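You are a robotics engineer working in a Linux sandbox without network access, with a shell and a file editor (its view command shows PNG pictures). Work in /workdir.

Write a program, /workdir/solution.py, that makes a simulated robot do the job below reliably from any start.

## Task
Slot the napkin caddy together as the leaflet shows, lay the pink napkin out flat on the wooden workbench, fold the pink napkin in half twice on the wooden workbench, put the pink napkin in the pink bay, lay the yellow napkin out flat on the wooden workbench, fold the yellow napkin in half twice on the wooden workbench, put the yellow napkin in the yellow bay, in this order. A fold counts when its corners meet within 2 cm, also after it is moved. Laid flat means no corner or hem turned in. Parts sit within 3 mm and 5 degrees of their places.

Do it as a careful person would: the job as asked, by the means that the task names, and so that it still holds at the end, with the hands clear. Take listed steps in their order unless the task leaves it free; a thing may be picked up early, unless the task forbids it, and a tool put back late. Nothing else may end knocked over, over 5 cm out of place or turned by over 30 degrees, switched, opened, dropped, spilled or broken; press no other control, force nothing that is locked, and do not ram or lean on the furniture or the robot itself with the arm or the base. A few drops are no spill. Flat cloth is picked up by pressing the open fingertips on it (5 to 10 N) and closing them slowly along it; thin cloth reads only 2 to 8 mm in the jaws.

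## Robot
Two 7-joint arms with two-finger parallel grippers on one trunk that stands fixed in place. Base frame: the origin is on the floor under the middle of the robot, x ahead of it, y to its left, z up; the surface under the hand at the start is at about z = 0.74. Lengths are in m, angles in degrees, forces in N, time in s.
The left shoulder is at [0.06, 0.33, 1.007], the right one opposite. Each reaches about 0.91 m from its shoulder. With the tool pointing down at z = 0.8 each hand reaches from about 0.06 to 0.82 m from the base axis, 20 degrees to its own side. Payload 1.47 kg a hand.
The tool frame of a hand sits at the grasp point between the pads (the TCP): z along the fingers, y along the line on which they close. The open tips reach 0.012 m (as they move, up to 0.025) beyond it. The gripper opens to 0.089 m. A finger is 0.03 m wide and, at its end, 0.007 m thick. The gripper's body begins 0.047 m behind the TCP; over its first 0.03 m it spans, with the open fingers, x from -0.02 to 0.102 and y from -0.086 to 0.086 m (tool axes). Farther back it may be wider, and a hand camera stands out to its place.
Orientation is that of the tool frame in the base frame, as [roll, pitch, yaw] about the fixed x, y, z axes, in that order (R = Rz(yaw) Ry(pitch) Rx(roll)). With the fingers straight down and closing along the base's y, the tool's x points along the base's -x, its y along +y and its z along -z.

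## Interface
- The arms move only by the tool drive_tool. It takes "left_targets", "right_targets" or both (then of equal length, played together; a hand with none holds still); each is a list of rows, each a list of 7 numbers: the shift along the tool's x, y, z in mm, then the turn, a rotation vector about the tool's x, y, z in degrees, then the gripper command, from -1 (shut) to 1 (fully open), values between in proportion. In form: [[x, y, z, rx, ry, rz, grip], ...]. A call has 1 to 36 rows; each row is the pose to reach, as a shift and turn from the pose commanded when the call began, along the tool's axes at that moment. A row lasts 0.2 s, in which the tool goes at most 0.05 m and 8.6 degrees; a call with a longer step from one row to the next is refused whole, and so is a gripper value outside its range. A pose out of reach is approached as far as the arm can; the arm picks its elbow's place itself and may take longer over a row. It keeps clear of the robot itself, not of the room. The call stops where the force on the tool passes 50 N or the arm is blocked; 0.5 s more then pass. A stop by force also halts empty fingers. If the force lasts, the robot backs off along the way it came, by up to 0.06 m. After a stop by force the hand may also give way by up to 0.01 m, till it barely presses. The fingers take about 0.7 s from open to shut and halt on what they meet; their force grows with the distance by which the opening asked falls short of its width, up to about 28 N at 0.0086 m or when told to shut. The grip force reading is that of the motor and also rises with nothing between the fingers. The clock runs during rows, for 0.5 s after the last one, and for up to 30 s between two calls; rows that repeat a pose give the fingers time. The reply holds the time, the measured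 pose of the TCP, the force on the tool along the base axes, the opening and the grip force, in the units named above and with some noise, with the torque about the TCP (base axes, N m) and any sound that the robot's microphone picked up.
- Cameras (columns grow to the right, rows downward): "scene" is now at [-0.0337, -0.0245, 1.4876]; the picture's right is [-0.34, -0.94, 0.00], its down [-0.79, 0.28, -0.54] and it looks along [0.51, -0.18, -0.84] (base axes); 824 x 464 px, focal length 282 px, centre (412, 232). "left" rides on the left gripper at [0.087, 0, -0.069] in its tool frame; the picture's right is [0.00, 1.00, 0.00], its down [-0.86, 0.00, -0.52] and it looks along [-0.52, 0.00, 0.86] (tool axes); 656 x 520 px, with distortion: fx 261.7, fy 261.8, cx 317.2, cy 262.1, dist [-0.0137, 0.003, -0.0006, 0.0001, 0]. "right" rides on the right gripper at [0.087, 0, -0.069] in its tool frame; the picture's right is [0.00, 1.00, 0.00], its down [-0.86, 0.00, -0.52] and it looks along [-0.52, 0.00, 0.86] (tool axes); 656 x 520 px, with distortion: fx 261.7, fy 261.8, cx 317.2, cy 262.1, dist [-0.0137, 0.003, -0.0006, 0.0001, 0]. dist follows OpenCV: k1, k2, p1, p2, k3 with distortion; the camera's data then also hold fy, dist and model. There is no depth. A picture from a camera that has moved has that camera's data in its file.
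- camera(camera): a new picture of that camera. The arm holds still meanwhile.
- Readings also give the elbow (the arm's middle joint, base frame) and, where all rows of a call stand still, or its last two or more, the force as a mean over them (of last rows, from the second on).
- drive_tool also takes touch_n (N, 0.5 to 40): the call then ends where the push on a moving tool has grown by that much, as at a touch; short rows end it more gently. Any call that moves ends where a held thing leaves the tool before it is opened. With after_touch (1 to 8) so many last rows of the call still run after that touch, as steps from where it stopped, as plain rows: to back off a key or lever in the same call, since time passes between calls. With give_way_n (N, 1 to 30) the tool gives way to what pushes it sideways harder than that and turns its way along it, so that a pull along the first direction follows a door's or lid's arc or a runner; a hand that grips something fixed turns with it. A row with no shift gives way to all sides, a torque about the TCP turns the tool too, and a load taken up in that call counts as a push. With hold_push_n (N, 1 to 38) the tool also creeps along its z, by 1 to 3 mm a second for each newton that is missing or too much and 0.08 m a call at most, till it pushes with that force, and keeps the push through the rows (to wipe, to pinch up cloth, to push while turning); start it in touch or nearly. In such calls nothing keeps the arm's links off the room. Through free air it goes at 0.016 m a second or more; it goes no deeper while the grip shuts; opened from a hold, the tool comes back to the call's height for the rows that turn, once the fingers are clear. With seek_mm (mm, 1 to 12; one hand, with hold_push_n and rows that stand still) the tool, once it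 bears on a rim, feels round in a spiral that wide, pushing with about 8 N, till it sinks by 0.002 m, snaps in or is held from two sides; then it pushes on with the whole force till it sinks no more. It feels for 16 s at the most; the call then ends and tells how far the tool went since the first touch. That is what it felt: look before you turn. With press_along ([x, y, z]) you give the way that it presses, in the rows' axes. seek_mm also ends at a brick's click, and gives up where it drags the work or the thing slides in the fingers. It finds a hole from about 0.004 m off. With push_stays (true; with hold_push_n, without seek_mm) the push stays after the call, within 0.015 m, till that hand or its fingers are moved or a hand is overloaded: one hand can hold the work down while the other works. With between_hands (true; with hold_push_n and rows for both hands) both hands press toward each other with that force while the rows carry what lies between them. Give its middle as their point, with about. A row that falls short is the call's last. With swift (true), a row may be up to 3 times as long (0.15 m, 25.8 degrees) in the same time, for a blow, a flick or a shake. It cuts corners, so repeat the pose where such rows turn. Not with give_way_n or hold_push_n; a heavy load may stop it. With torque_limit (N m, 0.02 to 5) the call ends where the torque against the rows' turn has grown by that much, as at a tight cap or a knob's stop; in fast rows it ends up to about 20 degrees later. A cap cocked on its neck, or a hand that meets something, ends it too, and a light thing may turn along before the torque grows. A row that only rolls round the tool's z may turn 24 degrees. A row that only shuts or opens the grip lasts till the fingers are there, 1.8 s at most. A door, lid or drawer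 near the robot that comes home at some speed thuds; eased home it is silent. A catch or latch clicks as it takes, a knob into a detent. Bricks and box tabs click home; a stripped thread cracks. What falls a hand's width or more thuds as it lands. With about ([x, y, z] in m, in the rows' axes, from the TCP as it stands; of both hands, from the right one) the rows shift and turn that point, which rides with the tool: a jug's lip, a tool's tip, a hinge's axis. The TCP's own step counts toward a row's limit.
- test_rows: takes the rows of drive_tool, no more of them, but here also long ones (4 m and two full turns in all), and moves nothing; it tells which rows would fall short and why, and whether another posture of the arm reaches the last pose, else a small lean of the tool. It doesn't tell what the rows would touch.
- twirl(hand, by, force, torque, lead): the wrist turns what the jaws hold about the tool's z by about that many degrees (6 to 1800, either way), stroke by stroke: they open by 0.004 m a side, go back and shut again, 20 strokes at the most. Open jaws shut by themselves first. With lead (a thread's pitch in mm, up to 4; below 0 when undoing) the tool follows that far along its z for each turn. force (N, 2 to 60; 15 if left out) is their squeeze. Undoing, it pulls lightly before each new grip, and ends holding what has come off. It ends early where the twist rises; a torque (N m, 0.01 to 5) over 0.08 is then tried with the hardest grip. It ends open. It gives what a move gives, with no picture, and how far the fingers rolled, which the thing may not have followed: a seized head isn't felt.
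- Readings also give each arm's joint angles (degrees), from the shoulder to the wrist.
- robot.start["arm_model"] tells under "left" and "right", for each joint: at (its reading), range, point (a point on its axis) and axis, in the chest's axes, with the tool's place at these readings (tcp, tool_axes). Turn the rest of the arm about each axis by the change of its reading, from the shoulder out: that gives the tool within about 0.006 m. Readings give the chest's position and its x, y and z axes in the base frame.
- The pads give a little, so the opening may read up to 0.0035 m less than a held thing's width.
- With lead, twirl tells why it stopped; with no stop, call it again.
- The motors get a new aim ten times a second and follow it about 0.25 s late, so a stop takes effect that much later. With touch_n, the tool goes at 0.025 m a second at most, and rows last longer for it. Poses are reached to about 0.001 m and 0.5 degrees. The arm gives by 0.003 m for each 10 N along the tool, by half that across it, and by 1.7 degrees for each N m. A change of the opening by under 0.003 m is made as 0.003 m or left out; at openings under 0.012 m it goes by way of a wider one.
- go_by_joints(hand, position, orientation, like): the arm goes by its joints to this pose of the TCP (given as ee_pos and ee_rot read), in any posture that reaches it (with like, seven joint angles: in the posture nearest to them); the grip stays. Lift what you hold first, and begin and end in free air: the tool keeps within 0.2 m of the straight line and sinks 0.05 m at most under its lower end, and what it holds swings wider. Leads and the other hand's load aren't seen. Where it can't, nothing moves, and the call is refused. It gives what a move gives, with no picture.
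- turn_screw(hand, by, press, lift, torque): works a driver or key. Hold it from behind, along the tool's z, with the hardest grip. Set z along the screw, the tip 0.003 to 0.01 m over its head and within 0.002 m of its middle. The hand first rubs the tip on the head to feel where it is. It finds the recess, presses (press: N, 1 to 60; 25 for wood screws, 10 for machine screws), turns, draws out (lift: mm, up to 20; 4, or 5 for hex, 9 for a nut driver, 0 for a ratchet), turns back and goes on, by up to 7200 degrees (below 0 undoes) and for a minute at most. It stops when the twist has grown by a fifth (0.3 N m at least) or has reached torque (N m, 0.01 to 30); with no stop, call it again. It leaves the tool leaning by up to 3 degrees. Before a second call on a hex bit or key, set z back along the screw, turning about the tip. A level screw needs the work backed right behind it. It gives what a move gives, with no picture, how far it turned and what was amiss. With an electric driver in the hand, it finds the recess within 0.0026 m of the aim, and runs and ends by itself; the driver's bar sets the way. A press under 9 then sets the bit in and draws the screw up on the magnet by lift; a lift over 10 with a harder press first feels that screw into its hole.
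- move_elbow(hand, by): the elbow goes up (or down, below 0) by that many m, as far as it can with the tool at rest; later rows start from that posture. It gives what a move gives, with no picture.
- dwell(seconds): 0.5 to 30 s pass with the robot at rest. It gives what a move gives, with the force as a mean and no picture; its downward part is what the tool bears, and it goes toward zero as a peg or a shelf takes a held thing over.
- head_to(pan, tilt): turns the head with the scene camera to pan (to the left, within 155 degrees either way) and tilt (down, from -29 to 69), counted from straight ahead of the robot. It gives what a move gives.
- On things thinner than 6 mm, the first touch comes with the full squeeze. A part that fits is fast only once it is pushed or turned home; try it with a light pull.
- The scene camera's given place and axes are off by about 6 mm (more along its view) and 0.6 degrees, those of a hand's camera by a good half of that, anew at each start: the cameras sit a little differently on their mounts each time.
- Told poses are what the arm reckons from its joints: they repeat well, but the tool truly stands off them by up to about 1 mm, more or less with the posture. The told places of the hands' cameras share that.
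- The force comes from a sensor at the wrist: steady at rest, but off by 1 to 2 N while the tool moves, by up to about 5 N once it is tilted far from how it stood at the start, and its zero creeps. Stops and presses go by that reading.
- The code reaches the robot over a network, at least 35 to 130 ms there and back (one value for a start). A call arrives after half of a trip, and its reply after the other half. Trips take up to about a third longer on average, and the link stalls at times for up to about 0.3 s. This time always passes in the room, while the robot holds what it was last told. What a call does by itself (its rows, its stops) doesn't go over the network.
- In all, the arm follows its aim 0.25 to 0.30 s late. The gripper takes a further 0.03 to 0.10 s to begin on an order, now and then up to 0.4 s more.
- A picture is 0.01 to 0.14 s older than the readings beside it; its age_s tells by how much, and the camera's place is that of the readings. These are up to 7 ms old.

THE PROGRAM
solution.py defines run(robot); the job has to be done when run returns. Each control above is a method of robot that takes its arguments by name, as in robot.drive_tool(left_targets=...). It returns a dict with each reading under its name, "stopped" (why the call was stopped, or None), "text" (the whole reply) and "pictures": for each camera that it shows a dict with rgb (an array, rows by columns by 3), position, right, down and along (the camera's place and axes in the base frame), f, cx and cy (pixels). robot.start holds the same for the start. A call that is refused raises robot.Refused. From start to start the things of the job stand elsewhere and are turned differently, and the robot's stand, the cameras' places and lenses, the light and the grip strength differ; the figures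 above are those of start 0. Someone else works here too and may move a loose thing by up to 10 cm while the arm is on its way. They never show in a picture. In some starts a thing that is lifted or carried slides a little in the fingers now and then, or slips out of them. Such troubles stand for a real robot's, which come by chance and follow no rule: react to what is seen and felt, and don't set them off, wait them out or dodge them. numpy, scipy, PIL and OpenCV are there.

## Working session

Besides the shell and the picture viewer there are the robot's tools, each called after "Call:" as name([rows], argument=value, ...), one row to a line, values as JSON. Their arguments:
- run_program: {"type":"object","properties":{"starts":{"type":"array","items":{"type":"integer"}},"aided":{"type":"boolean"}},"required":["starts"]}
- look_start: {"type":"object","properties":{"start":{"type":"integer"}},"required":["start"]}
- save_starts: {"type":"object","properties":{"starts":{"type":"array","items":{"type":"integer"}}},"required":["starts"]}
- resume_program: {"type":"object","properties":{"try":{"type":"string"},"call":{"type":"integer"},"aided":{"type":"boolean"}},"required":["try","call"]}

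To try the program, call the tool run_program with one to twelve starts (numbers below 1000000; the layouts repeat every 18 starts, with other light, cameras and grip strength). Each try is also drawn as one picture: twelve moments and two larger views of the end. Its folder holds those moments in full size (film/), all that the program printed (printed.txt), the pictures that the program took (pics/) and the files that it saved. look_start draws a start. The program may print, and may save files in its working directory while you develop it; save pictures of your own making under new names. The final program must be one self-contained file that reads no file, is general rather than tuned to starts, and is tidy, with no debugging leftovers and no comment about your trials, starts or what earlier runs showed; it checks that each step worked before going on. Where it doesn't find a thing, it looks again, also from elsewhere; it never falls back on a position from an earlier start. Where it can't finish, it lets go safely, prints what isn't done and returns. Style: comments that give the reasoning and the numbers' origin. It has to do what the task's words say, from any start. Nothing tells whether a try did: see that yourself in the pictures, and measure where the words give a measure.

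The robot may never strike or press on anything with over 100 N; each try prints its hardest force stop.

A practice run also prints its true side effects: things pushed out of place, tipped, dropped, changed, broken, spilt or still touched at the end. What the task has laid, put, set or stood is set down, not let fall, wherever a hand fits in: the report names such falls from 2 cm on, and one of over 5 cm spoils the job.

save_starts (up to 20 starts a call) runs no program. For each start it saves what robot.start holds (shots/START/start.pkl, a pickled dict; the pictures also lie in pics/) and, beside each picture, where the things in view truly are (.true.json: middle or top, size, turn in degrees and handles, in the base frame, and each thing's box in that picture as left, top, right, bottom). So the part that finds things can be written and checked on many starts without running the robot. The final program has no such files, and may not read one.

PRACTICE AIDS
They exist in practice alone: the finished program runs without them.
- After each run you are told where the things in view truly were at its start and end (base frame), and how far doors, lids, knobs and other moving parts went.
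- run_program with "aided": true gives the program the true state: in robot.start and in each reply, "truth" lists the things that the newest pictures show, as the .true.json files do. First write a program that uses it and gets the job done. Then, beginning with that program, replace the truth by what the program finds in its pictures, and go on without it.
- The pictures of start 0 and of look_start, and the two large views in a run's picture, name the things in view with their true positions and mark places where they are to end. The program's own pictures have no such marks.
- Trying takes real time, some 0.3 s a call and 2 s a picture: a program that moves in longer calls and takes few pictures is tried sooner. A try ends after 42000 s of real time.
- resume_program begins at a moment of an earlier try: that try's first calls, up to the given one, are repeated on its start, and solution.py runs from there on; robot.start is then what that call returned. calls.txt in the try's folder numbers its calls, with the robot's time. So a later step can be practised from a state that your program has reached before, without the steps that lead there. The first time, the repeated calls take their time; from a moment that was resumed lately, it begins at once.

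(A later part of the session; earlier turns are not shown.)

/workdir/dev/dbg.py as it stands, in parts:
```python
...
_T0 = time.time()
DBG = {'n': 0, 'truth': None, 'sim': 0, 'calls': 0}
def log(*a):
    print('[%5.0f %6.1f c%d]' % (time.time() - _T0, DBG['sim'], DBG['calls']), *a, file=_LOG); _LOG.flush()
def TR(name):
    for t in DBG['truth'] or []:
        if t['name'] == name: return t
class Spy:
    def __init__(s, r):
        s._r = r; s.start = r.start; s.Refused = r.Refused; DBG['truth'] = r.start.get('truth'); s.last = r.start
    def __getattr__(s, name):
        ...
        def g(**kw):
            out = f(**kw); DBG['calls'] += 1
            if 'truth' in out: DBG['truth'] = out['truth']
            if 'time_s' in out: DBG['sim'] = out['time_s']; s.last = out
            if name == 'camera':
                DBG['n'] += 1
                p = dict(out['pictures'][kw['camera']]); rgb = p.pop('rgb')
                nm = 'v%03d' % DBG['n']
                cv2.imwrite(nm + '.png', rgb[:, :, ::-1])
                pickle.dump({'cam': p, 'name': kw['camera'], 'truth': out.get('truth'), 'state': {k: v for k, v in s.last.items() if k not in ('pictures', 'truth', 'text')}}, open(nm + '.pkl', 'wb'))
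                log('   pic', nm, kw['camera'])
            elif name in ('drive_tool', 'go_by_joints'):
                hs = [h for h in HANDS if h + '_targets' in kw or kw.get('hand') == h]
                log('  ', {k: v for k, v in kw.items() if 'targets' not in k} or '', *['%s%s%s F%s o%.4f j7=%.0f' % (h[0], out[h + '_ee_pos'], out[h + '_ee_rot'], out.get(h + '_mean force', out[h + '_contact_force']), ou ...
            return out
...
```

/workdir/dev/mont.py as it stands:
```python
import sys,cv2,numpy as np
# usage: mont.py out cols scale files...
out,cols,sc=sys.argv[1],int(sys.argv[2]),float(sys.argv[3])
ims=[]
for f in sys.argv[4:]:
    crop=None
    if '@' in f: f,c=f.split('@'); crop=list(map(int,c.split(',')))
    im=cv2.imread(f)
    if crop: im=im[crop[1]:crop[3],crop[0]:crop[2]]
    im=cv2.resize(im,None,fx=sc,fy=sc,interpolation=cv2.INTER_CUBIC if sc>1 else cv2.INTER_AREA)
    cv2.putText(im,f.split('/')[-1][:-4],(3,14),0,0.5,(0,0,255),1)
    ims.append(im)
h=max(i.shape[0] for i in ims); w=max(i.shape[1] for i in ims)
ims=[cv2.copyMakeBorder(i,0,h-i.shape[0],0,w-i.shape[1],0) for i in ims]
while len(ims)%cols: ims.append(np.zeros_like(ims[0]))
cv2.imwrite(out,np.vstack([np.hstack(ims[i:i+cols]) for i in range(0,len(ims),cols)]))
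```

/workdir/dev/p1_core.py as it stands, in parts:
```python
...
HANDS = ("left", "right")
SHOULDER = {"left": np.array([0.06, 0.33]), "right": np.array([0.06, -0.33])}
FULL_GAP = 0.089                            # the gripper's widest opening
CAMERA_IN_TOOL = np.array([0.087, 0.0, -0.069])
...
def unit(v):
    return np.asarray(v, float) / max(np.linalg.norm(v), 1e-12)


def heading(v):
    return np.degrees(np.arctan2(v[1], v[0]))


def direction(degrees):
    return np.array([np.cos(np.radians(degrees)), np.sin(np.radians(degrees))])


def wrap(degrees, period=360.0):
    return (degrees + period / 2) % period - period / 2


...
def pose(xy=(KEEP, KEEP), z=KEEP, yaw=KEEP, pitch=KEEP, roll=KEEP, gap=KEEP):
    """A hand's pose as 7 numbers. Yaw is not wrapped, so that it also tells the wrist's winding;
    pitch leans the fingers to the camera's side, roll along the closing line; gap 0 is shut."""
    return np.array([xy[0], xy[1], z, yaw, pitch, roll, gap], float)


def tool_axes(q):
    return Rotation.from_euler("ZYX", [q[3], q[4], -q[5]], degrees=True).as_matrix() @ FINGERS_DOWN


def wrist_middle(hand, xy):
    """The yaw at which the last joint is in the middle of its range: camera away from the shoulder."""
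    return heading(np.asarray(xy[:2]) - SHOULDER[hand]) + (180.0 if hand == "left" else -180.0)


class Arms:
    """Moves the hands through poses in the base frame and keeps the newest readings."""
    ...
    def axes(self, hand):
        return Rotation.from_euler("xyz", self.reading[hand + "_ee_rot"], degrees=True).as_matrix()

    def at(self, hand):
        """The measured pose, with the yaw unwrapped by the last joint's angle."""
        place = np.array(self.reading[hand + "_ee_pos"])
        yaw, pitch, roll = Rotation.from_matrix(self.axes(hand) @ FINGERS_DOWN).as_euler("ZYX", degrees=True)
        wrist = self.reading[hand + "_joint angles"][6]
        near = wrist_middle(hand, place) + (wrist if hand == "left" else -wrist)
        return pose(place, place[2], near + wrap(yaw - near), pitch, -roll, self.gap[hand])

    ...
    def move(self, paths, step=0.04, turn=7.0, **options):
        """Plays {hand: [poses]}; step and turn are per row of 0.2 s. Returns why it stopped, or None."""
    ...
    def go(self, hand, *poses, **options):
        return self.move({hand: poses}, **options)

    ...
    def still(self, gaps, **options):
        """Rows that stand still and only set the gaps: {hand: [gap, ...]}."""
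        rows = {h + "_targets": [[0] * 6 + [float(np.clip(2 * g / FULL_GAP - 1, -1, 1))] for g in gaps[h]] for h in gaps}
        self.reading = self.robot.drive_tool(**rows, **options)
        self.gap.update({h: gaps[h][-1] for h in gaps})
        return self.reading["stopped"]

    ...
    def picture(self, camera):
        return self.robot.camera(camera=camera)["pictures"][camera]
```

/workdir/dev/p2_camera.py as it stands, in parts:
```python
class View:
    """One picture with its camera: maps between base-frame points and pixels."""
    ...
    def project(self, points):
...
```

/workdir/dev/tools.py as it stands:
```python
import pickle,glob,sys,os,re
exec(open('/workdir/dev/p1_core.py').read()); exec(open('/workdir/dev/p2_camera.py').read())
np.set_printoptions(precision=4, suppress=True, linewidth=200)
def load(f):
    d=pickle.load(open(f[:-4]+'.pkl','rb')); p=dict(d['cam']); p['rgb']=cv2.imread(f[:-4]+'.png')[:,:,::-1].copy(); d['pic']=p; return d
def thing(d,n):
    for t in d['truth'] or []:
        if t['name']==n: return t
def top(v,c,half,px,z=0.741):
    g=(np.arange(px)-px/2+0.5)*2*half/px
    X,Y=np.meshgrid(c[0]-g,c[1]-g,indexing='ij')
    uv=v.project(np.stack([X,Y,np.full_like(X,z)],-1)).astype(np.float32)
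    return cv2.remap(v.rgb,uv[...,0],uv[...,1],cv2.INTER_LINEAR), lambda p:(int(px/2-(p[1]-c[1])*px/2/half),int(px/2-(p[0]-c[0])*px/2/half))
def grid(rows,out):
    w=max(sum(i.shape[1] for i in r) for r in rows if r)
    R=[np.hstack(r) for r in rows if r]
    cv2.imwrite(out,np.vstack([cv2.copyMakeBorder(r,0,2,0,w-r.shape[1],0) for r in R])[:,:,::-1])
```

View /workdir/dev/v.png

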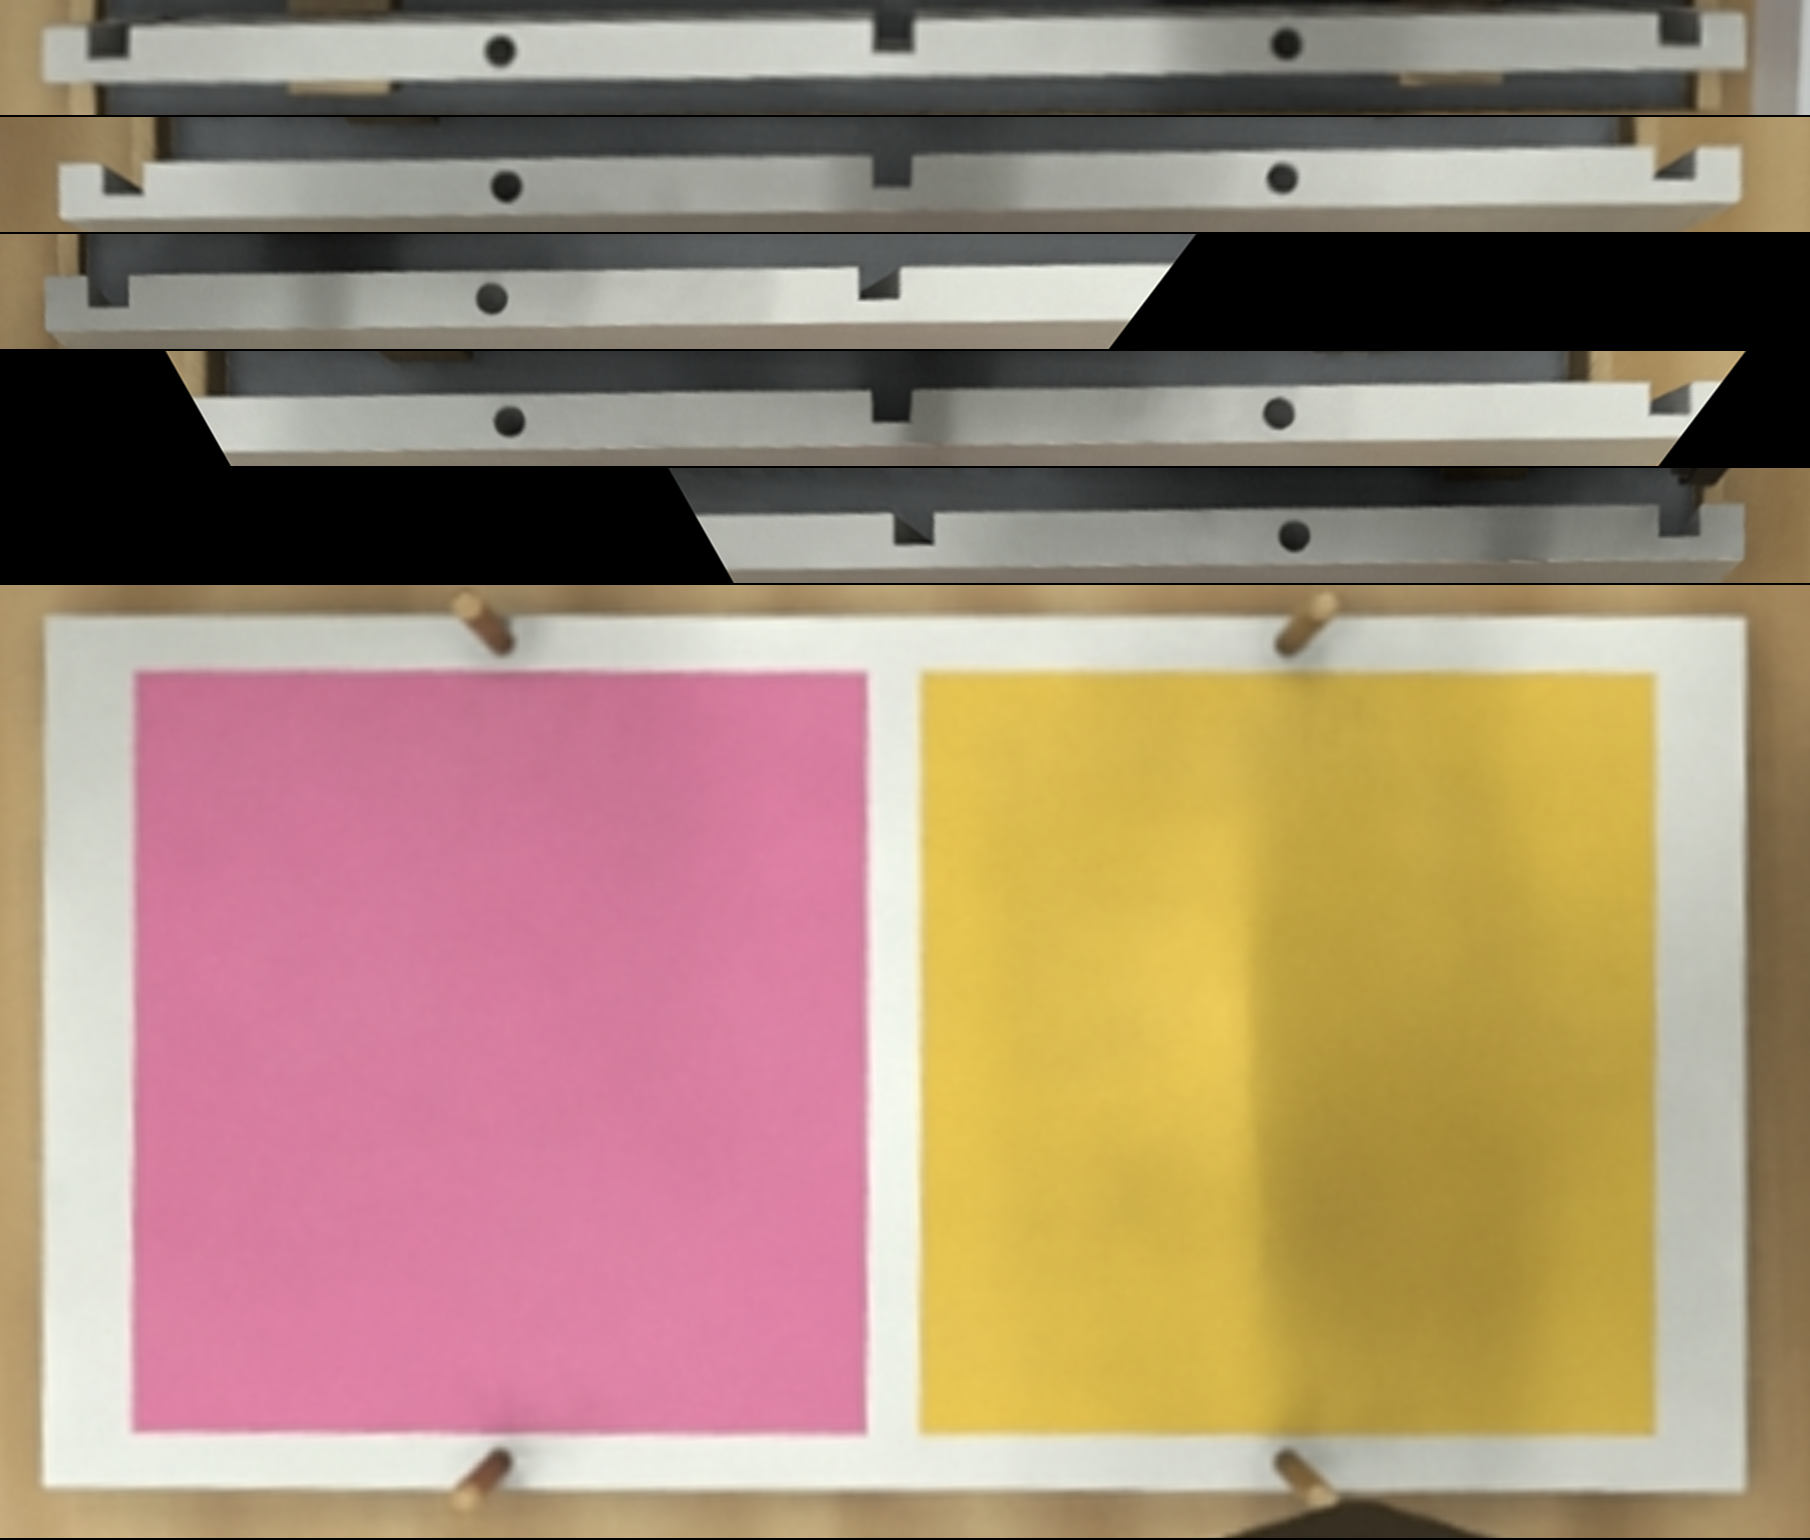

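```bash
cd /workdir && cat > dev/m2.py <<'E'
exec(open('/workdir/dev/tools.py').read())
def ld(n):
    r=pickle.load(open(f'runs/004_start9/{n}.pkl','rb')); v=View(r['pictures']['right']); v.origin=v.origin-0.0035*v.axes[:,2]; return v
def plane(v,o,e,n,a,b,cell):
    A,B=np.meshgrid(np.arange(a[0],a[1],cell),np.arange(b[0],b[1],cell))
    P=np.array(o)+A[...,None]*np.array(e)+B[...,None]*np.array(n)
    uv=v.project(P).astype(np.float32)
    return cv2.remap(v.rgb,uv[...,0],uv[...,1],cv2.INTER_CUBIC)
e=[*direction(94),0]; n=[*direction(4),0]
r1=[plane(ld(k),(0.623,0.002,z),e,n,(-0.12,0.12),(-0.12,0.12),0.0004) for k,z in (('board2',0.746),('board2',0.806),('board1',0.746))]
r2=[plane(ld(k),o,e,[0,0,-1],(-0.12,0.12),(-0.12,0.02),0.0004) for k,o in (('board0',(0.560,-0.002,0.746)),('board1',(0.560,-0.002,0.746)),('board1',(0.679,0.005,0.746)))]
grid([r1,r2],'dev/v.png')
E
python3 dev/m2.py
```

```text
(no output)
```

View /workdir/dev/v.png

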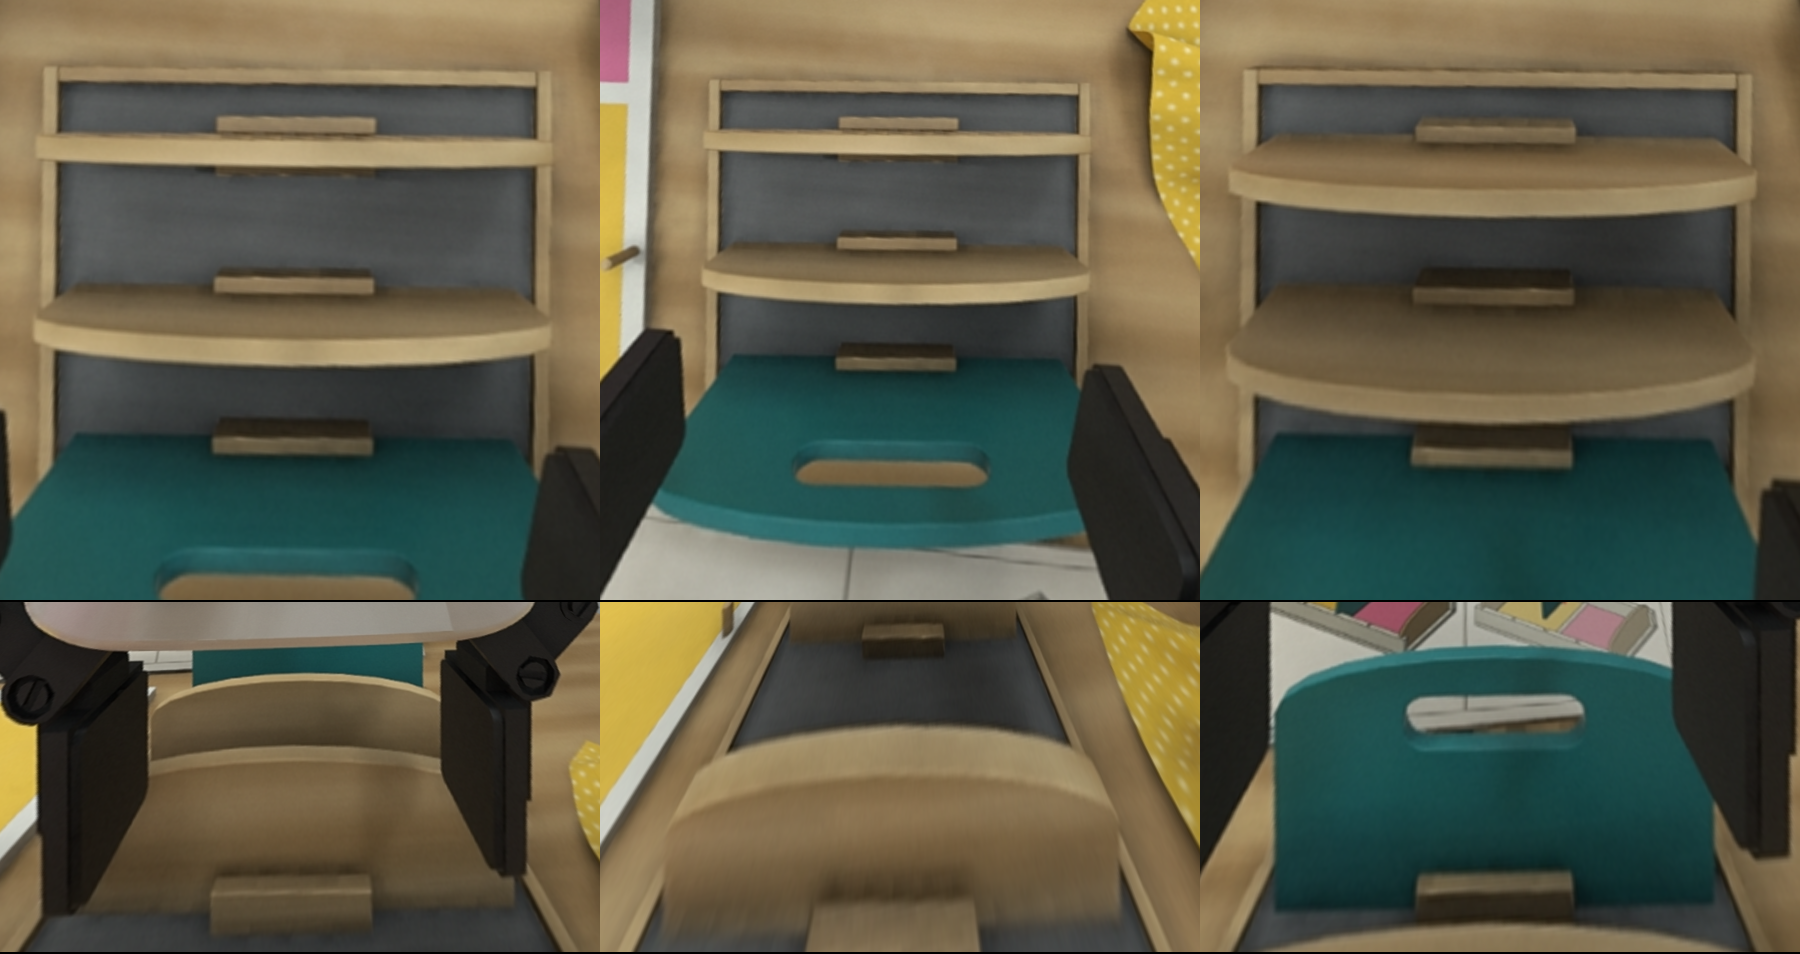

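```bash
cd /workdir && cat > dev/m3.py <<'E'
exec(open('/workdir/dev/tools.py').read())
import json
def slack(hand,q):
    z=tool_axes(q)[:,2]; v=q[:3]-0.247*z-np.array([*SHOULDER[hand],1.007]); h=v@z; rho=np.linalg.norm(v-h*z)
    return 0.645-np.hypot(rho-0.076,h)
for L in range(18):
    T={}
    for c in ('scene','left','right'):
        for t in json.load(open(f'shots/{L}/pics/000_{c}.true.json'))['things']:
            T.setdefault(t['name'],{})[tuple(t.get('centre',t.get('top')))]=t
    cad=list(T['napkin caddy'].values())[0]; tray=list(T['board tray'].values())[0]
    ax=direction(wrap(cad['yaw']+90,180)); tx=direction(wrap(tray['yaw']+90,180))
    out=[]
    for k,(slot,z) in enumerate(((0.167,0.81),(-0.167,0.81),(0,0.85))):
        p=np.array(tray['centre'][:2])+tx*0.06*(k-1); g=np.array(cad['centre'][:2])+ax*slot
        s=''
        for hand,sg in (('right',1),('left',-1)):
            for pitch in (0,10,20,30,40,50):
                m=min(slack(hand,pose(xy,z+dz,heading(a)-90*sg,pitch,0,0)) for xy,a in ((p,tx),(g,ax)) for dz in (0,0.08))
                if m>0.008: break
            s+=' %s%2d%s'%(hand[0],pitch,' ' if m>0.008 else 'X')
        out.append(s)
    nt=list(T['narrow tray'].values())[0]
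    print(L,cad['centre'][:2],cad['yaw'],tray['centre'][:2],tray['yaw'],nt['centre'][:2],'|'.join(out))
print(tool_axes(pose((0,0),0,-90,30,0,0)))
E
python3 dev/m3.py
```

```text
0 [0.473, -0.39] -90.0 [0.674, -0.14] -97.0 [0.472, -0.571]  r 0  l50X| r 0  l40 | r10  l50X
1 [0.473, -0.29] -90.0 [0.641, -0.058] -91.0 [0.488, -0.467]  r 0  l50X| r 0  l 0 | r10  l30 Traceback (most recent call last):
  File "/workdir/dev/m3.py", line 11, in <module>
    cad=list(T['napkin caddy'].values())[0]; tray=list(T['board tray'].values())[0]
                                                       ~^^^^^^^^^^^^^^
KeyError: 'board tray'
```

```bash
cd /workdir && sed -i "s/    cad=list/    if 'board tray' not in T or 'napkin caddy' not in T or 'narrow tray' not in T: print(L,'missing',{k:list(v) for k,v in T.items() if 'napkin' not in k[-6:]}); continue\n    cad=list/" dev/m3.py && python3 dev/m3.py
```

```text
0 [0.473, -0.39] -90.0 [0.674, -0.14] -97.0 [0.472, -0.571]  r 0  l50X| r 0  l40 | r10  l50X
1 [0.473, -0.29] -90.0 [0.641, -0.058] -91.0 [0.488, -0.467]  r 0  l50X| r 0  l 0 | r10  l30 
2 missing {'caddy side': [(0.497, -0.35, 0.762), (0.498, -0.3, 0.762)], 'caddy end board': [(0.596, 0.091, 0.776), (0.655, 0.085, 0.776)], 'caddy divider': [(0.715, 0.079, 0.796)], 'wooden workbench': [(0.648, -0.21, 0.74)], 'pink bay': [(0.389, -0.14, 0.748)], 'yellow bay': [(0.556, -0.14, 0.748)], 'napkin caddy': [(0.473, -0.14, 0.756)], 'narrow tray': [(0.498, -0.325, 0.747)]}
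3 missing {'caddy side': [(0.553, -0.348, 0.762), (0.551, -0.298, 0.762)], 'caddy end board': [(0.615, 0.111, 0.776), (0.675, 0.111, 0.776)], 'caddy divider': [(0.735, 0.111, 0.796)], 'wooden workbench': [(0.698, -0.21, 0.74)], 'pink bay': [(0.439, -0.14, 0.748)], 'yellow bay': [(0.606, -0.14, 0.748)], 'napkin caddy': [(0.523, -0.14, 0.756)], 'board tray': [(0.675, 0.111, 0.751)]}
4 [0.538, -0.255] -92.0 [0.651, -0.032] -85.0 [0.498, -0.464]  r 0  l50X| r 0  l 0 | r20  l30 
5 [0.473, -0.29] -90.0 [0.617, -0.027] -93.0 [0.486, -0.475]  r 0  l50X| r 0  l 0 | r 0  l20 
6 [0.473, -0.29] -90.0 [0.656, -0.038] -76.0 [0.476, -0.479]  r 0  l50X| r 0  l10 | r50X l20 
7 missing {'caddy side': [(0.512, -0.466, 0.762), (0.504, -0.417, 0.762)], 'caddy end board': [(0.614, 0.0, 0.776), (0.673, 0.009, 0.776)], 'caddy divider': [(0.733, 0.018, 0.796)], 'wooden workbench': [(0.648, -0.31, 0.74)], 'pink bay': [(0.389, -0.24, 0.748)], 'yellow bay': [(0.556, -0.24, 0.748)], 'napkin caddy': [(0.473, -0.24, 0.756)]}
8 [0.398, -0.217] -95.0 [0.578, 0.026] -87.0 [0.438, -0.442]  r 0  l20 | r 0  l 0 | r 0  l 0 
9 [0.554, -0.228] -88.0 [0.623, 0.002] -86.0 [0.469, -0.426]  r 0  l50X| r 0  l 0 | r10  l20 
10 [0.423, -0.24] -90.0 [0.607, 0.0] -109.0 [0.426, -0.421]  r 0  l30 | r 0  l 0 | r 0  l10 
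11 [0.399, -0.286] 93.0 [0.631, -0.028] -89.0 [0.468, -0.465]  r 0  l30 | r 0  l 0 | r10  l20 
12 [0.448, -0.416] -102.0 [0.603, -0.17] -90.0 [0.413, -0.626]  r 0  l50X| r 0  l20 | r 0  l50X
13 [0.473, -0.19] -90.0 [0.654, 0.04] -78.0 [0.498, -0.393]  r 0  l30 | r10  l 0 | r50X l10 
14 [0.523, -0.24] -90.0 [0.706, 0.008] -103.0 [0.517, -0.42]  r 0  l50X| r20  l30 | r40  l50X
15 [0.473, -0.29] -90.0 [0.63, -0.039] -90.0 [0.482, -0.472]  r 0  l50X| r 0  l 0 | r10  l20 
16 [0.423, -0.24] -90.0 [0.6, -0.012] -80.0 [0.462, -0.444]  r 0  l30 | r 0  l 0 | r 0  l 0 
17 [0.423, -0.24] -90.0 [0.607, 0.009] -90.0 [0.417, -0.429]  r 0  l30 | r 0  l 0 | r10  l 0 
[[-0.     1.    -0.   ]
 [ 0.866  0.     0.5  ]
 [ 0.5    0.    -0.866]]
```

```bash
cd /workdir && cat > dev/p3_hands.py <<'E'


BENCH = 0.74
TRAVEL_Z = 0.96             # a hanging divider then clears the standing one (top at 0.848) by 1 cm
PARKING = {"left": pose((0.27, 0.47), 1.0, 110.0, 0, 0), "right": pose((0.27, -0.55), 1.0, -110.0, 0, 0)}


def other(hand):
    return HANDS[hand == "left"]


def reach_left(hand, q):
    """Metres of reach to spare. From the arm model: the wrist's centre is 0.247 behind the TCP and
    0.076 beside the tool's axis, and upper arm and forearm span 0.645."""
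    along = tool_axes(q)[:, 2]
    wrist = q[:3] - 0.247 * along - [*SHOULDER[hand], 1.007]
    return 0.645 - np.hypot(np.linalg.norm(wrist - (wrist @ along) * along) - 0.076, wrist @ along)


def reachable(hand, q, spare=0.008):
    return reach_left(hand, q) > spare and abs(q[3] - wrist_middle(hand, q)) < 170


def wound(hand, xy, yaw, period=360.0):
    """Of the yaws that differ by whole periods, the one that leaves the wrist most room."""
    middle = wrist_middle(hand, xy)
    return middle + wrap(yaw - middle, period)


def look_pose(hand, xy, height, yaw, pitch=13.0):
    """The camera above a place, or as near to that as the arm gets. Leaning by 13 degrees puts
    the place in the middle of that part of the picture which the fingers leave free."""
    q = pose(xy, BENCH + height, yaw, pitch, 0, FULL_GAP)
    q[:3] -= tool_axes(q) @ CAMERA_IN_TOOL
    while reach_left(hand, q) < 0.015:
        q[:2] += 0.01 * unit(SHOULDER[hand] - q[:2])
    return q


def travel(arms, goals, height=TRAVEL_Z, **options):
    """Up, across and down to {hand: pose}. Empty hands may go swiftly; that cuts corners, so the
    rise is played first, on its own."""
    starts = {h: arms.at(h) for h in goals}
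    tops = {h: max(height, min(starts[h][2], goals[h][2])) for h in goals}
    if any(starts[h][2] < tops[h] - 0.02 for h in goals):
        arms.move({h: [pose(z=max(tops[h], starts[h][2]))] for h in goals}, step=0.04)
    above = {h: np.where(np.arange(7) == 2, max(tops[h], q[2]), q) for h, q in goals.items()}
    return arms.move({h: [above[h], above[h], goals[h]] for h in goals}, **options)


SWIFT = dict(step=0.06, turn=20.0, swift=True)
E
cat > dev/exp3.py <<'E'
def TRS(name): return [t for t in DBG['truth'] if t['name']==name]
def run(robot):
    robot=Spy(robot); A=Arms(robot); rng=np.random.default_rng(1)
    travel(A,PARKING,**SWIFT); A.picture('scene')
    cad=TR('napkin caddy'); nt=TR('narrow tray'); bt=TR('board tray'); sides=TRS('caddy side'); div=TR('caddy divider'); ends=TRS('caddy end board')
    c=np.array(cad['centre'][:2]); ca=wrap(cad['yaw']+90,180)
    def look(h,xy,hh,yaw,pitch=13):
        travel(A,{h:look_pose(h,xy,hh,yaw,pitch)},height=0.9,**SWIFT); A.picture(h)
    look('left',(0.45,0.2),0.42,180)
    for yaw,hh,p in ((90,0.32,13),(20,0.26,13),(200,0.3,30),(270,0.26,13)): look('left',c,hh,wound('left',c,yaw),p)
    travel(A,{'left':PARKING['left']},**SWIFT)
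    look('right',(0.5,-0.3),0.42,-180)
    for yaw,hh,p in ((-270,0.3,13),(-180,0.3,25),(-90,0.22,13),(-90,0.34,0)): look('right',c,hh,yaw,p)
    look('right',nt['centre'][:2],0.26,-90); look('right',bt['centre'][:2],0.32,-90); look('right',bt['centre'][:2],0.32,-180,25)
    for k,s in enumerate(sorted(sides,key=lambda t:-t['centre'][1])[:1]):
        a=wrap(s['yaw']+90,180); g=pose(s['centre'][:2],0.782,a-180,0,0,0.032)
        up=g.copy(); up[2]=0.83
        travel(A,{'right':up},**SWIFT); A.picture('right'); A.go('right',g,step=0.02); A.picture('right')
        A.still({'right':[0,0]}); A.picture('right'); A.go('right',pose(z=0.83),step=0.02); A.picture('right')
        for off in (0.107,0.087):
            A.go('right',pose(c+direction(ca+90)*off,0.83,ca-180),pose(z=0.812),step=0.03); A.picture('right')
        A.go('right',pose(z=0.80),step=0.003,touch_n=4); A.picture('right'); log(TRS('caddy side'))
        A.go('right',pose(z=0.83)); g[6]=0; up[6]=0; A.go('right',up); A.go('right',g,step=0.01,touch_n=6); A.still({'right':[0.032]}); A.go('right',pose(z=0.9)); log(TRS('caddy side'))
    ends=sorted(ends,key=lambda t:t['centre'][0])
    for b,z,slot,pitch in ((ends[1],0.812,-0.167,0),(div,0.85,0,20)):
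        a=wrap(b['yaw']+90,180); g=pose(b['centre'][:2],z,a-90,pitch,0,0.03); up=g.copy(); up[2]+=0.05
        if not reachable('right',up): continue
        travel(A,{'right':up},**SWIFT); A.picture('right'); A.go('right',g,step=0.02,touch_n=8); A.picture('right')
        A.still({'right':[0,0]}); A.picture('right'); A.go('right',pose(z=z+0.12),step=0.02); A.picture('right')
        for off in (0.025,0):
            A.go('right',pose(c+direction(ca)*(slot+off),z+0.12*(off>0)+0.04*(off==0),ca-90),pose(z=z+0.04),step=0.03); A.picture('right')
        A.picture('scene'); log(TRS(b['name']))
        A.go('right',pose(z=z+0.12)); g[6]=0; up[6]=0; up[2]=z+0.12; A.go('right',up); up[2]=z+0.03; A.go('right',up); A.go('right',g,step=0.01,touch_n=6); A.still({'right':[0.03]}); A.go('right',pose(z=0.93)); log(TRS(b['name']))
E
cat > dev/build.sh <<'E'
#!/bin/sh
# build.sh files... : concatenates dev parts into solution.py
cd /workdir/dev && cat "$@" > ../solution.py && python3 -m py_compile ../solution.py && rm -rf ../__pycache__
E
chmod +x dev/build.sh; dev/build.sh p1_core.py p2_camera.py p3_hands.py dbg.py exp3.py
```

```text
(no output)
```

Call:
run_program(starts=[20,11,12,24], aided=true)

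```text
start 20: the program crashed; ended at 4 s after 3 calls; force stops 0; side effects: none; picture: runs/009_start20/film.png
truly, at the start (base frame, m): caddy side middle [0.497, -0.35, 0.762], turned -92.0 degrees; caddy side middle [0.498, -0.3, 0.762], turned 88.0 degrees; caddy end board middle [0.596, 0.091, 0.776], turned -96.0 degrees; caddy end board middle [0.655, 0.085, 0.776], turned -96.0 degrees; caddy divider middle [0.715, 0.079, 0.796], turned -96.0 degrees; pink napkin middle [0.417, 0.412, 0.76], its own corners [[0.404, 0.396, 0.748], [0.34, 0.343, 0.742], [0.463, 0.373, 0.741], [0.469, 0.506, 0.741]], 25% lying open; wooden workbench top [0.648, -0.21, 0.74], turned -90.0 degrees; pink bay top [0.39, -0.14, 0.748], turned -90.0 degrees; yellow napkin middle [0.631, 0.355, 0.757], its own corners [[0.664, 0.46, 0.754], [0.644, 0.395, 0.741], [0.56, 0.294, 0.741], [0.672, 0.395, 0.759]], 21% lying open; yellow bay top [0.557, -0.14, 0.748], turned -90.0 degrees; napkin caddy middle [0.473, -0.14, 0.756], turned -90.0 degrees; narrow tray middle [0.498, -0.325, 0.747], turned -92.0 degrees; board tray middle [0.655, 0.085, 0.751], turned -96.0 degrees
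truly, at the end (base frame, m): caddy side middle [0.497, -0.35, 0.762], turned -92.0 degrees; caddy side middle [0.498, -0.3, 0.762], turned 88.0 degrees; caddy end board middle [0.596, 0.091, 0.776], turned -96.0 degrees; caddy end board middle [0.655, 0.085, 0.776], turned -96.0 degrees; caddy divider middle [0.715, 0.079, 0.796], turned -96.0 degrees; pink napkin middle [0.417, 0.412, 0.76], its own corners [[0.404, 0.396, 0.748], [0.34, 0.343, 0.742], [0.463, 0.373, 0.741], [0.469, 0.506, 0.741]], 25% lying open; wooden workbench top [0.648, -0.21, 0.74], turned -90.0 degrees; pink bay top [0.39, -0.14, 0.748], turned -90.0 degrees; yellow napkin middle [0.631, 0.355, 0.757], its own corners [[0.664, 0.46, 0.754], [0.644, 0.395, 0.741], [0.56, 0.294, 0.741], [0.672, 0.395, 0.759]], 21% lying open; yellow bay top [0.557, -0.14, 0.748], turned -90.0 degrees; narrow tray middle [0.498, -0.325, 0.747], turned -92.0 degrees
Traceback (most recent call last):
  File "solution.py", line 315, in run
    c=np.array(cad['centre'][:2]); ca=wrap(cad['yaw']+90,180)
               ~~~^^^^^^^^^^
TypeError: 'NoneType' object is not subscriptable

start 11: the program crashed; ended at 39 s after 33 calls; force stops 0; side effects: none; picture: runs/009_start11/film.png
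truly, at the start (base frame, m): caddy side middle [0.468, -0.49, 0.762], turned -90.0 degrees; caddy side middle [0.468, -0.44, 0.762], turned 90.0 degrees; caddy end board middle [0.571, -0.029, 0.776], turned -89.0 degrees; caddy end board middle [0.631, -0.028, 0.776], turned -89.0 degrees; caddy divider middle [0.691, -0.028, 0.796], turned -89.0 degrees; pink napkin middle [0.283, 0.268, 0.763], its own corners [[0.307, 0.266, 0.751], [0.271, 0.194, 0.745], [0.341, 0.222, 0.741], [0.336, 0.329, 0.741]], 21% lying open; wooden workbench top [0.598, -0.36, 0.74], turned -90.0 degrees; pink bay top [0.482, -0.282, 0.748], turned 93.0 degrees; yellow napkin middle [0.485, 0.229, 0.752], its own corners [[0.556, 0.327, 0.752], [0.521, 0.268, 0.741], [0.389, 0.121, 0.741], [0.485, 0.282, 0.756]], 30% lying open; yellow bay top [0.316, -0.29, 0.748], turned 93.0 degrees; napkin caddy middle [0.399, -0.286, 0.756], turned 93.0 degrees; board tray middle [0.631, -0.028, 0.751], turned -89.0 degrees; narrow tray middle [0.468, -0.465, 0.747], turned -90.0 degrees
truly, at the end (base frame, m): caddy side middle [0.468, -0.49, 0.762], turned -90.0 degrees; caddy side middle [0.468, -0.44, 0.762], turned 90.0 degrees; caddy end board middle [0.571, -0.029, 0.776], turned -89.0 degrees; caddy end board middle [0.631, -0.028, 0.776], turned -89.0 degrees; caddy divider middle [0.691, -0.028, 0.796], turned -89.0 degrees; pink napkin middle [0.283, 0.268, 0.763], its own corners [[0.307, 0.266, 0.751], [0.271, 0.194, 0.745], [0.341, 0.222, 0.741], [0.336, 0.329, 0.741]], 21% lying open; wooden workbench top [0.598, -0.36, 0.74], turned -90.0 degrees; pink bay top [0.482, -0.282, 0.748], turned 93.0 degrees; yellow napkin middle [0.485, 0.229, 0.752], its own corners [[0.556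, 0.327, 0.752], [0.521, 0.268, 0.741], [0.389, 0.121, 0.741], [0.485, 0.282, 0.756]], 30% lying open; yellow bay top [0.316, -0.29, 0.748], turned 93.0 degrees; narrow tray middle [0.468, -0.465, 0.747], turned -90.0 degrees; napkin caddy middle [0.399, -0.286, 0.756], turned 93.0 degrees
Traceback (most recent call last):
  File "solution.py", line 323, in run
    look('right',nt['centre'][:2],0.26,-90); look('right',bt['centre'][:2],0.32,-90); look('right',bt['centre'][:2],0.32,-180,25)
                                                          ~~^^^^^^^^^^
TypeError: 'NoneType' object is not subscriptable

start 12: the program crashed; ended at 44 s after 34 calls; force stops 0; side effects: none; picture: runs/009_start12/film.png
truly, at the start (base frame, m): caddy side middle [0.412, -0.651, 0.762], turned -91.0 degrees; caddy side middle [0.414, -0.601, 0.762], turned 89.0 degrees; caddy end board middle [0.543, -0.17, 0.776], turned -90.0 degrees; caddy end board middle [0.603, -0.17, 0.776], turned -90.0 degrees; caddy divider middle [0.663, -0.17, 0.796], turned -90.0 degrees; pink napkin middle [0.377, 0.083, 0.758], its own corners [[0.348, 0.072, 0.741], [0.3, 0.033, 0.742], [0.385, 0.015, 0.741], [0.453, 0.19, 0.742]], 31% lying open; wooden workbench top [0.598, -0.51, 0.74], turned -90.0 degrees; pink bay top [0.366, -0.399, 0.748], turned -102.0 degrees; yellow napkin middle [0.571, 0.121, 0.756], its own corners [[0.608, 0.228, 0.753], [0.58, 0.17, 0.741], [0.482, 0.016, 0.741], [0.56, 0.151, 0.777]], 22% lying open; yellow bay top [0.53, -0.433, 0.748], turned -102.0 degrees; napkin caddy middle [0.448, -0.416, 0.756], turned -102.0 degrees; board tray middle [0.603, -0.17, 0.751], turned -90.0 degrees; narrow tray middle [0.413, -0.626, 0.747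], turned -91.0 degrees
truly, at the end (base frame, m): caddy side middle [0.412, -0.651, 0.762], turned -91.0 degrees; caddy side middle [0.414, -0.601, 0.762], turned 89.0 degrees; caddy end board middle [0.543, -0.17, 0.776], turned -90.0 degrees; caddy end board middle [0.603, -0.17, 0.776], turned -90.0 degrees; caddy divider middle [0.663, -0.17, 0.796], turned -90.0 degrees; pink napkin middle [0.377, 0.083, 0.758], its own corners [[0.348, 0.072, 0.741], [0.3, 0.033, 0.742], [0.385, 0.015, 0.741], [0.453, 0.19, 0.742]], 31% lying open; wooden workbench top [0.598, -0.51, 0.74], turned -90.0 degrees; pink bay top [0.366, -0.399, 0.748], turned -102.0 degrees; yellow napkin middle [0.571, 0.121, 0.756], its own corners [[0.608, 0.228, 0.753], [0.58, 0.17, 0.741], [0.482, 0.016, 0.741], [0.56, 0.151, 0.777]], 22% lying open; yellow bay top [0.53, -0.433, 0.748], turned -102.0 degrees; narrow tray middle [0.413, -0.626, 0.747], turned -91.0 degrees; napkin caddy middle [0.448, -0.416, 0.756], turned -102.0 degrees
Traceback (most recent call last):
  File "solution.py", line 323, in run
    look('right',nt['centre'][:2],0.26,-90); look('right',bt['centre'][:2],0.32,-90); look('right',bt['centre'][:2],0.32,-180,25)
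                                                          ~~^^^^^^^^^^
TypeError: 'NoneType' object is not subscriptable

start 24: the program crashed; ended at 39 s after 34 calls; force stops 0; side effects: none; picture: runs/009_start24/film.png
truly, at the start (base frame, m): caddy side middle [0.48, -0.504, 0.762], turned -81.0 degrees; caddy side middle [0.472, -0.454, 0.762], turned 99.0 degrees; caddy end board middle [0.598, -0.053, 0.776], turned -76.0 degrees; caddy end board middle [0.656, -0.038, 0.776], turned -76.0 degrees; caddy divider middle [0.714, -0.023, 0.796], turned -76.0 degrees; pink napkin middle [0.404, 0.313, 0.758], its own corners [[0.383, 0.335, 0.741], [0.336, 0.262, 0.744], [0.456, 0.229, 0.741], [0.469, 0.423, 0.738]], 35% lying open; wooden workbench top [0.648, -0.36, 0.74], turned -90.0 degrees; pink bay top [0.389, -0.29, 0.748], turned -90.0 degrees; yellow napkin middle [0.631, 0.215, 0.756], its own corners [[0.659, 0.316, 0.742], [0.635, 0.251, 0.741], [0.581, 0.11, 0.741], [0.583, 0.24, 0.744]], 26% lying open; yellow bay top [0.556, -0.29, 0.748], turned -90.0 degrees; napkin caddy middle [0.473, -0.29, 0.756], turned -90.0 degrees; board tray middle [0.656, -0.038, 0.751], turned -76.0 degrees; narrow tray middle [0.476, -0.479, 0.747], turned -81.0 degrees
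truly, at the end (base frame, m): caddy side middle [0.48, -0.504, 0.762], turned -81.0 degrees; caddy side middle [0.472, -0.454, 0.762], turned 99.0 degrees; caddy end board middle [0.598, -0.053, 0.776], turned -76.0 degrees; caddy end board middle [0.656, -0.038, 0.776], turned -76.0 degrees; caddy divider middle [0.714, -0.023, 0.796], turned -76.0 degrees; pink napkin middle [0.404, 0.313, 0.758], its own corners [[0.383, 0.335, 0.741], [0.336, 0.262, 0.744], [0.456, 0.229, 0.741], [0.469, 0.423, 0.738]], 35% lying open; wooden workbench top [0.648, -0.36, 0.74], turned -90.0 degrees; pink bay top [0.389, -0.29, 0.748], turned -90.0 degrees; yellow napkin middle [0.631, 0.215, 0.756], its own corners [[0.659, 0.316, 0.742], [0.635, 0.251, 0.741], [0.581, 0.11, 0.741], [0.583, 0.24, 0.744]], 26% lying open; yellow bay top [0.556, -0.29, 0.748], turned -90.0 degrees; narrow tray middle [0.476, -0.479, 0.747], turned -81.0 degrees; napkin caddy middle [0.473, -0.29, 0.756], turned -90.0 degrees
Traceback (most recent call last):
  File "solution.py", line 323, in run
    look('right',nt['centre'][:2],0.26,-90); look('right',bt['centre'][:2],0.32,-90); look('right',bt['centre'][:2],0.32,-180,25)
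                                                          ~~^^^^^^^^^^
TypeError: 'NoneType' object is not subscriptable
```

```bash
cd /workdir && python3 - <<'E'
s=open('dev/dbg.py').read()
s=s.replace("""    for t in DBG['truth'] or []:
        if t['name'] == name: return t
""","""    return (TRS(name) or [None])[0]
def TRS(name):
    return DBG['all'].get(name, [])
def _note(tr):
    DBG['truth'] = tr
    for n in {t['name'] for t in tr or []}: DBG['all'][n] = [t for t in tr if t['name'] == n]
""").replace("'calls': 0}","'calls': 0, 'all': {}}").replace("DBG['truth'] = r.start.get('truth')","_note(r.start.get('truth'))").replace("if 'truth' in out: DBG['truth'] = out['truth']","if 'truth' in out: _note(out['truth'])")
open('dev/dbg.py','w').write(s)
s=open('dev/exp3.py').read()
s=s.replace("def TRS(name): return [t for t in DBG['truth'] if t['name']==name]\n","")
s=s.replace("    look('right',nt['centre'][:2],0.26,-90);","    nt=TR('narrow tray'); bt=TR('board tray'); look('right',nt['centre'][:2],0.26,-90); sides=TRS('caddy side');").replace("    ends=sorted(ends","    div=TR('caddy divider'); ends=TRS('caddy end board') if len(ends)<2 else ends\n    ends=sorted(ends")
open('dev/exp3.py','w').write(s)
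E
dev/build.sh p1_core.py p2_camera.py p3_hands.py dbg.py exp3.py; python3 dev/mont.py dev/v.png 2 0.9 runs/009_start{20,11,12,24}/v001.png; cat runs/009_start24/log.txt | cut -c1-220
```

```text
[    4    2.4 c1]    {'swift': True} l[0.2688, 0.4701, 0.9999][179.9, 0.1, -69.7] F[0.1, -0.2, -0.5] o0.0888 j7=-86 r[0.2696, -0.5502, 0.9995][179.9, 0.0, 70.0] F[-0.6, 0.0, -0.3] o0.0888 j7=-78 
[    5    3.5 c2]    {'swift': True} l[0.2711, 0.4698, 1.0003][-179.7, -0.1, -70.3] F[0.2, -0.1, -0.1] o0.0888 j7=-86 r[0.2709, -0.5499, 1.0006][179.9, 0.0, 70.1] F[-0.4, 0.0, -0.3] o0.0888 j7=-78 
[    6    3.5 c3]    pic v001 scene
[    9    5.8 c4]    {'swift': True} l[0.3806, 0.1997, 1.0726][179.8, -12.9, 0.0] F[0.0, 0.0, -0.1] o0.0888 j7=7 
[   11    6.7 c5]    {'swift': True} l[0.3806, 0.2, 1.074][-179.7, -13.0, -0.1] F[0.2, -0.3, -0.2] o0.0888 j7=7 
[   12    6.7 c6]    pic v002 left
[   15    8.9 c7]    {'swift': True} l[0.4623, -0.1688, 0.9862][180.0, -13.1, -78.8] F[0.2, -0.3, 0.0] o0.0888 j7=-17 
[   17   10.2 c8]    {'swift': True} l[0.4736, -0.2195, 0.9731][-180.0, -12.9, -89.9] F[0.44, -0.66, -0.19] o0.0888 j7=-26 
[   18   10.2 c9]    pic v003 left
[   21   12.2 c10]    {'swift': True} l[0.4759, -0.1887, 0.9131][-179.9, -13.1, -160.1] F[0.1, 0.01, -0.65] o0.0888 j7=-98 
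[   22   12.2 c11]    pic v004 left
[   25   14.6 c12]    {'swift': True} l[0.432, -0.2452, 0.9305][-180.0, -24.8, -33.8] F[0.0, -0.3, -0.1] o0.0888 j7=48 
[   28   16.3 c13]    {'swift': True} l[0.4142, -0.2691, 0.9358][179.6, -30.2, 20.1] F[0.45, 0.17, 0.1] o0.0888 j7=99 
[   29   16.3 c14]    pic v005 left
[   31   17.9 c15]    {'swift': True} l[0.4023, -0.2457, 0.9265][179.7, -23.2, 48.2] F[0.3, -0.3, -0.1] o0.0888 j7=114  left hand out of reach, approached as far as the arm can: row 2 (row 2: the arm is stretched; short 
[   32   17.9 c16]    pic v006 left
[   34   18.9 c17]     l[0.4026, -0.2449, 0.9309][179.7, -23.2, 48.2] F[0.2, -0.1, -0.3] o0.0888 j7=113  left hand out of reach, approached as far as the arm can: row 1 (row 1: the arm is stretched; short by 0.03 m and 0
[   38   21.5 c18]    {'swift': True} l[0.3308, 0.1402, 0.9675][179.5, -11.0, -15.9] F[0.2, 0.4, 0.0] o0.0888 j7=30 
[   41   23.6 c19]    {'swift': True} l[0.2679, 0.4691, 1.0025][179.9, 0.1, -69.6] F[0.0, -0.2, -0.4] o0.0888 j7=-54 
[   42   24.5 c20]    {'swift': True} l[0.2707, 0.4699, 1.0001][179.9, 0.3, -70.1] F[-0.1, -0.3, -0.1] o0.0888 j7=-54 
[   45   26.7 c21]    {'swift': True} r[0.4309, -0.2998, 1.0722][-179.9, -12.9, -0.1] F[-0.2, -0.3, -0.1] o0.0888 j7=12 
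[   47   27.5 c22]    {'swift': True} r[0.4306, -0.3001, 1.0735][-179.8, -13.0, -0.1] F[-0.2, -0.1, 0.1] o0.0888 j7=12 
[   48   27.5 c23]    pic v007 right
[   51   29.8 c24]    {'swift': True} r[0.4732, -0.2213, 0.9527][179.8, -13.4, -89.8] F[-0.17, 0.18, -0.73] o0.0888 j7=116 
[   52   29.8 c25]    pic v008 right
[   55   32.0 c26]    {'swift': True} r[0.4226, -0.2898, 0.9406][-179.9, -25.3, 0.1] F[-0.27, 0.06, -0.02] o0.0888 j7=22 
[   56   32.0 c27]    pic v009 right
[   59   34.4 c28]    {'swift': True} r[0.4729, -0.3599, 0.8733][-179.8, -13.1, 89.7] F[-0.1, 0.0, -0.3] o0.0888 j7=-88 
[   60   34.4 c29]    pic v010 right
[   62   35.4 c30]     r[0.473, -0.3596, 0.8997][180.0, -13.1, 89.8] F[0.2, 0.1, -0.5] o0.0888 j7=-87 
[   63   36.8 c31]    {'swift': True} r[0.4734, -0.3767, 1.0112][179.9, 0.0, 89.9] F[-0.78, -0.27, 0.22] o0.0888 j7=-78 
[   65   36.8 c32]    pic v011 right
[   67   39.0 c33]    {'swift': True} r[0.4754, -0.5491, 0.9125][-179.8, -13.1, 89.9] F[0.34, -0.59, -0.59] o0.0888 j7=-103 
[   68   39.0 c34]    pic v012 right
```

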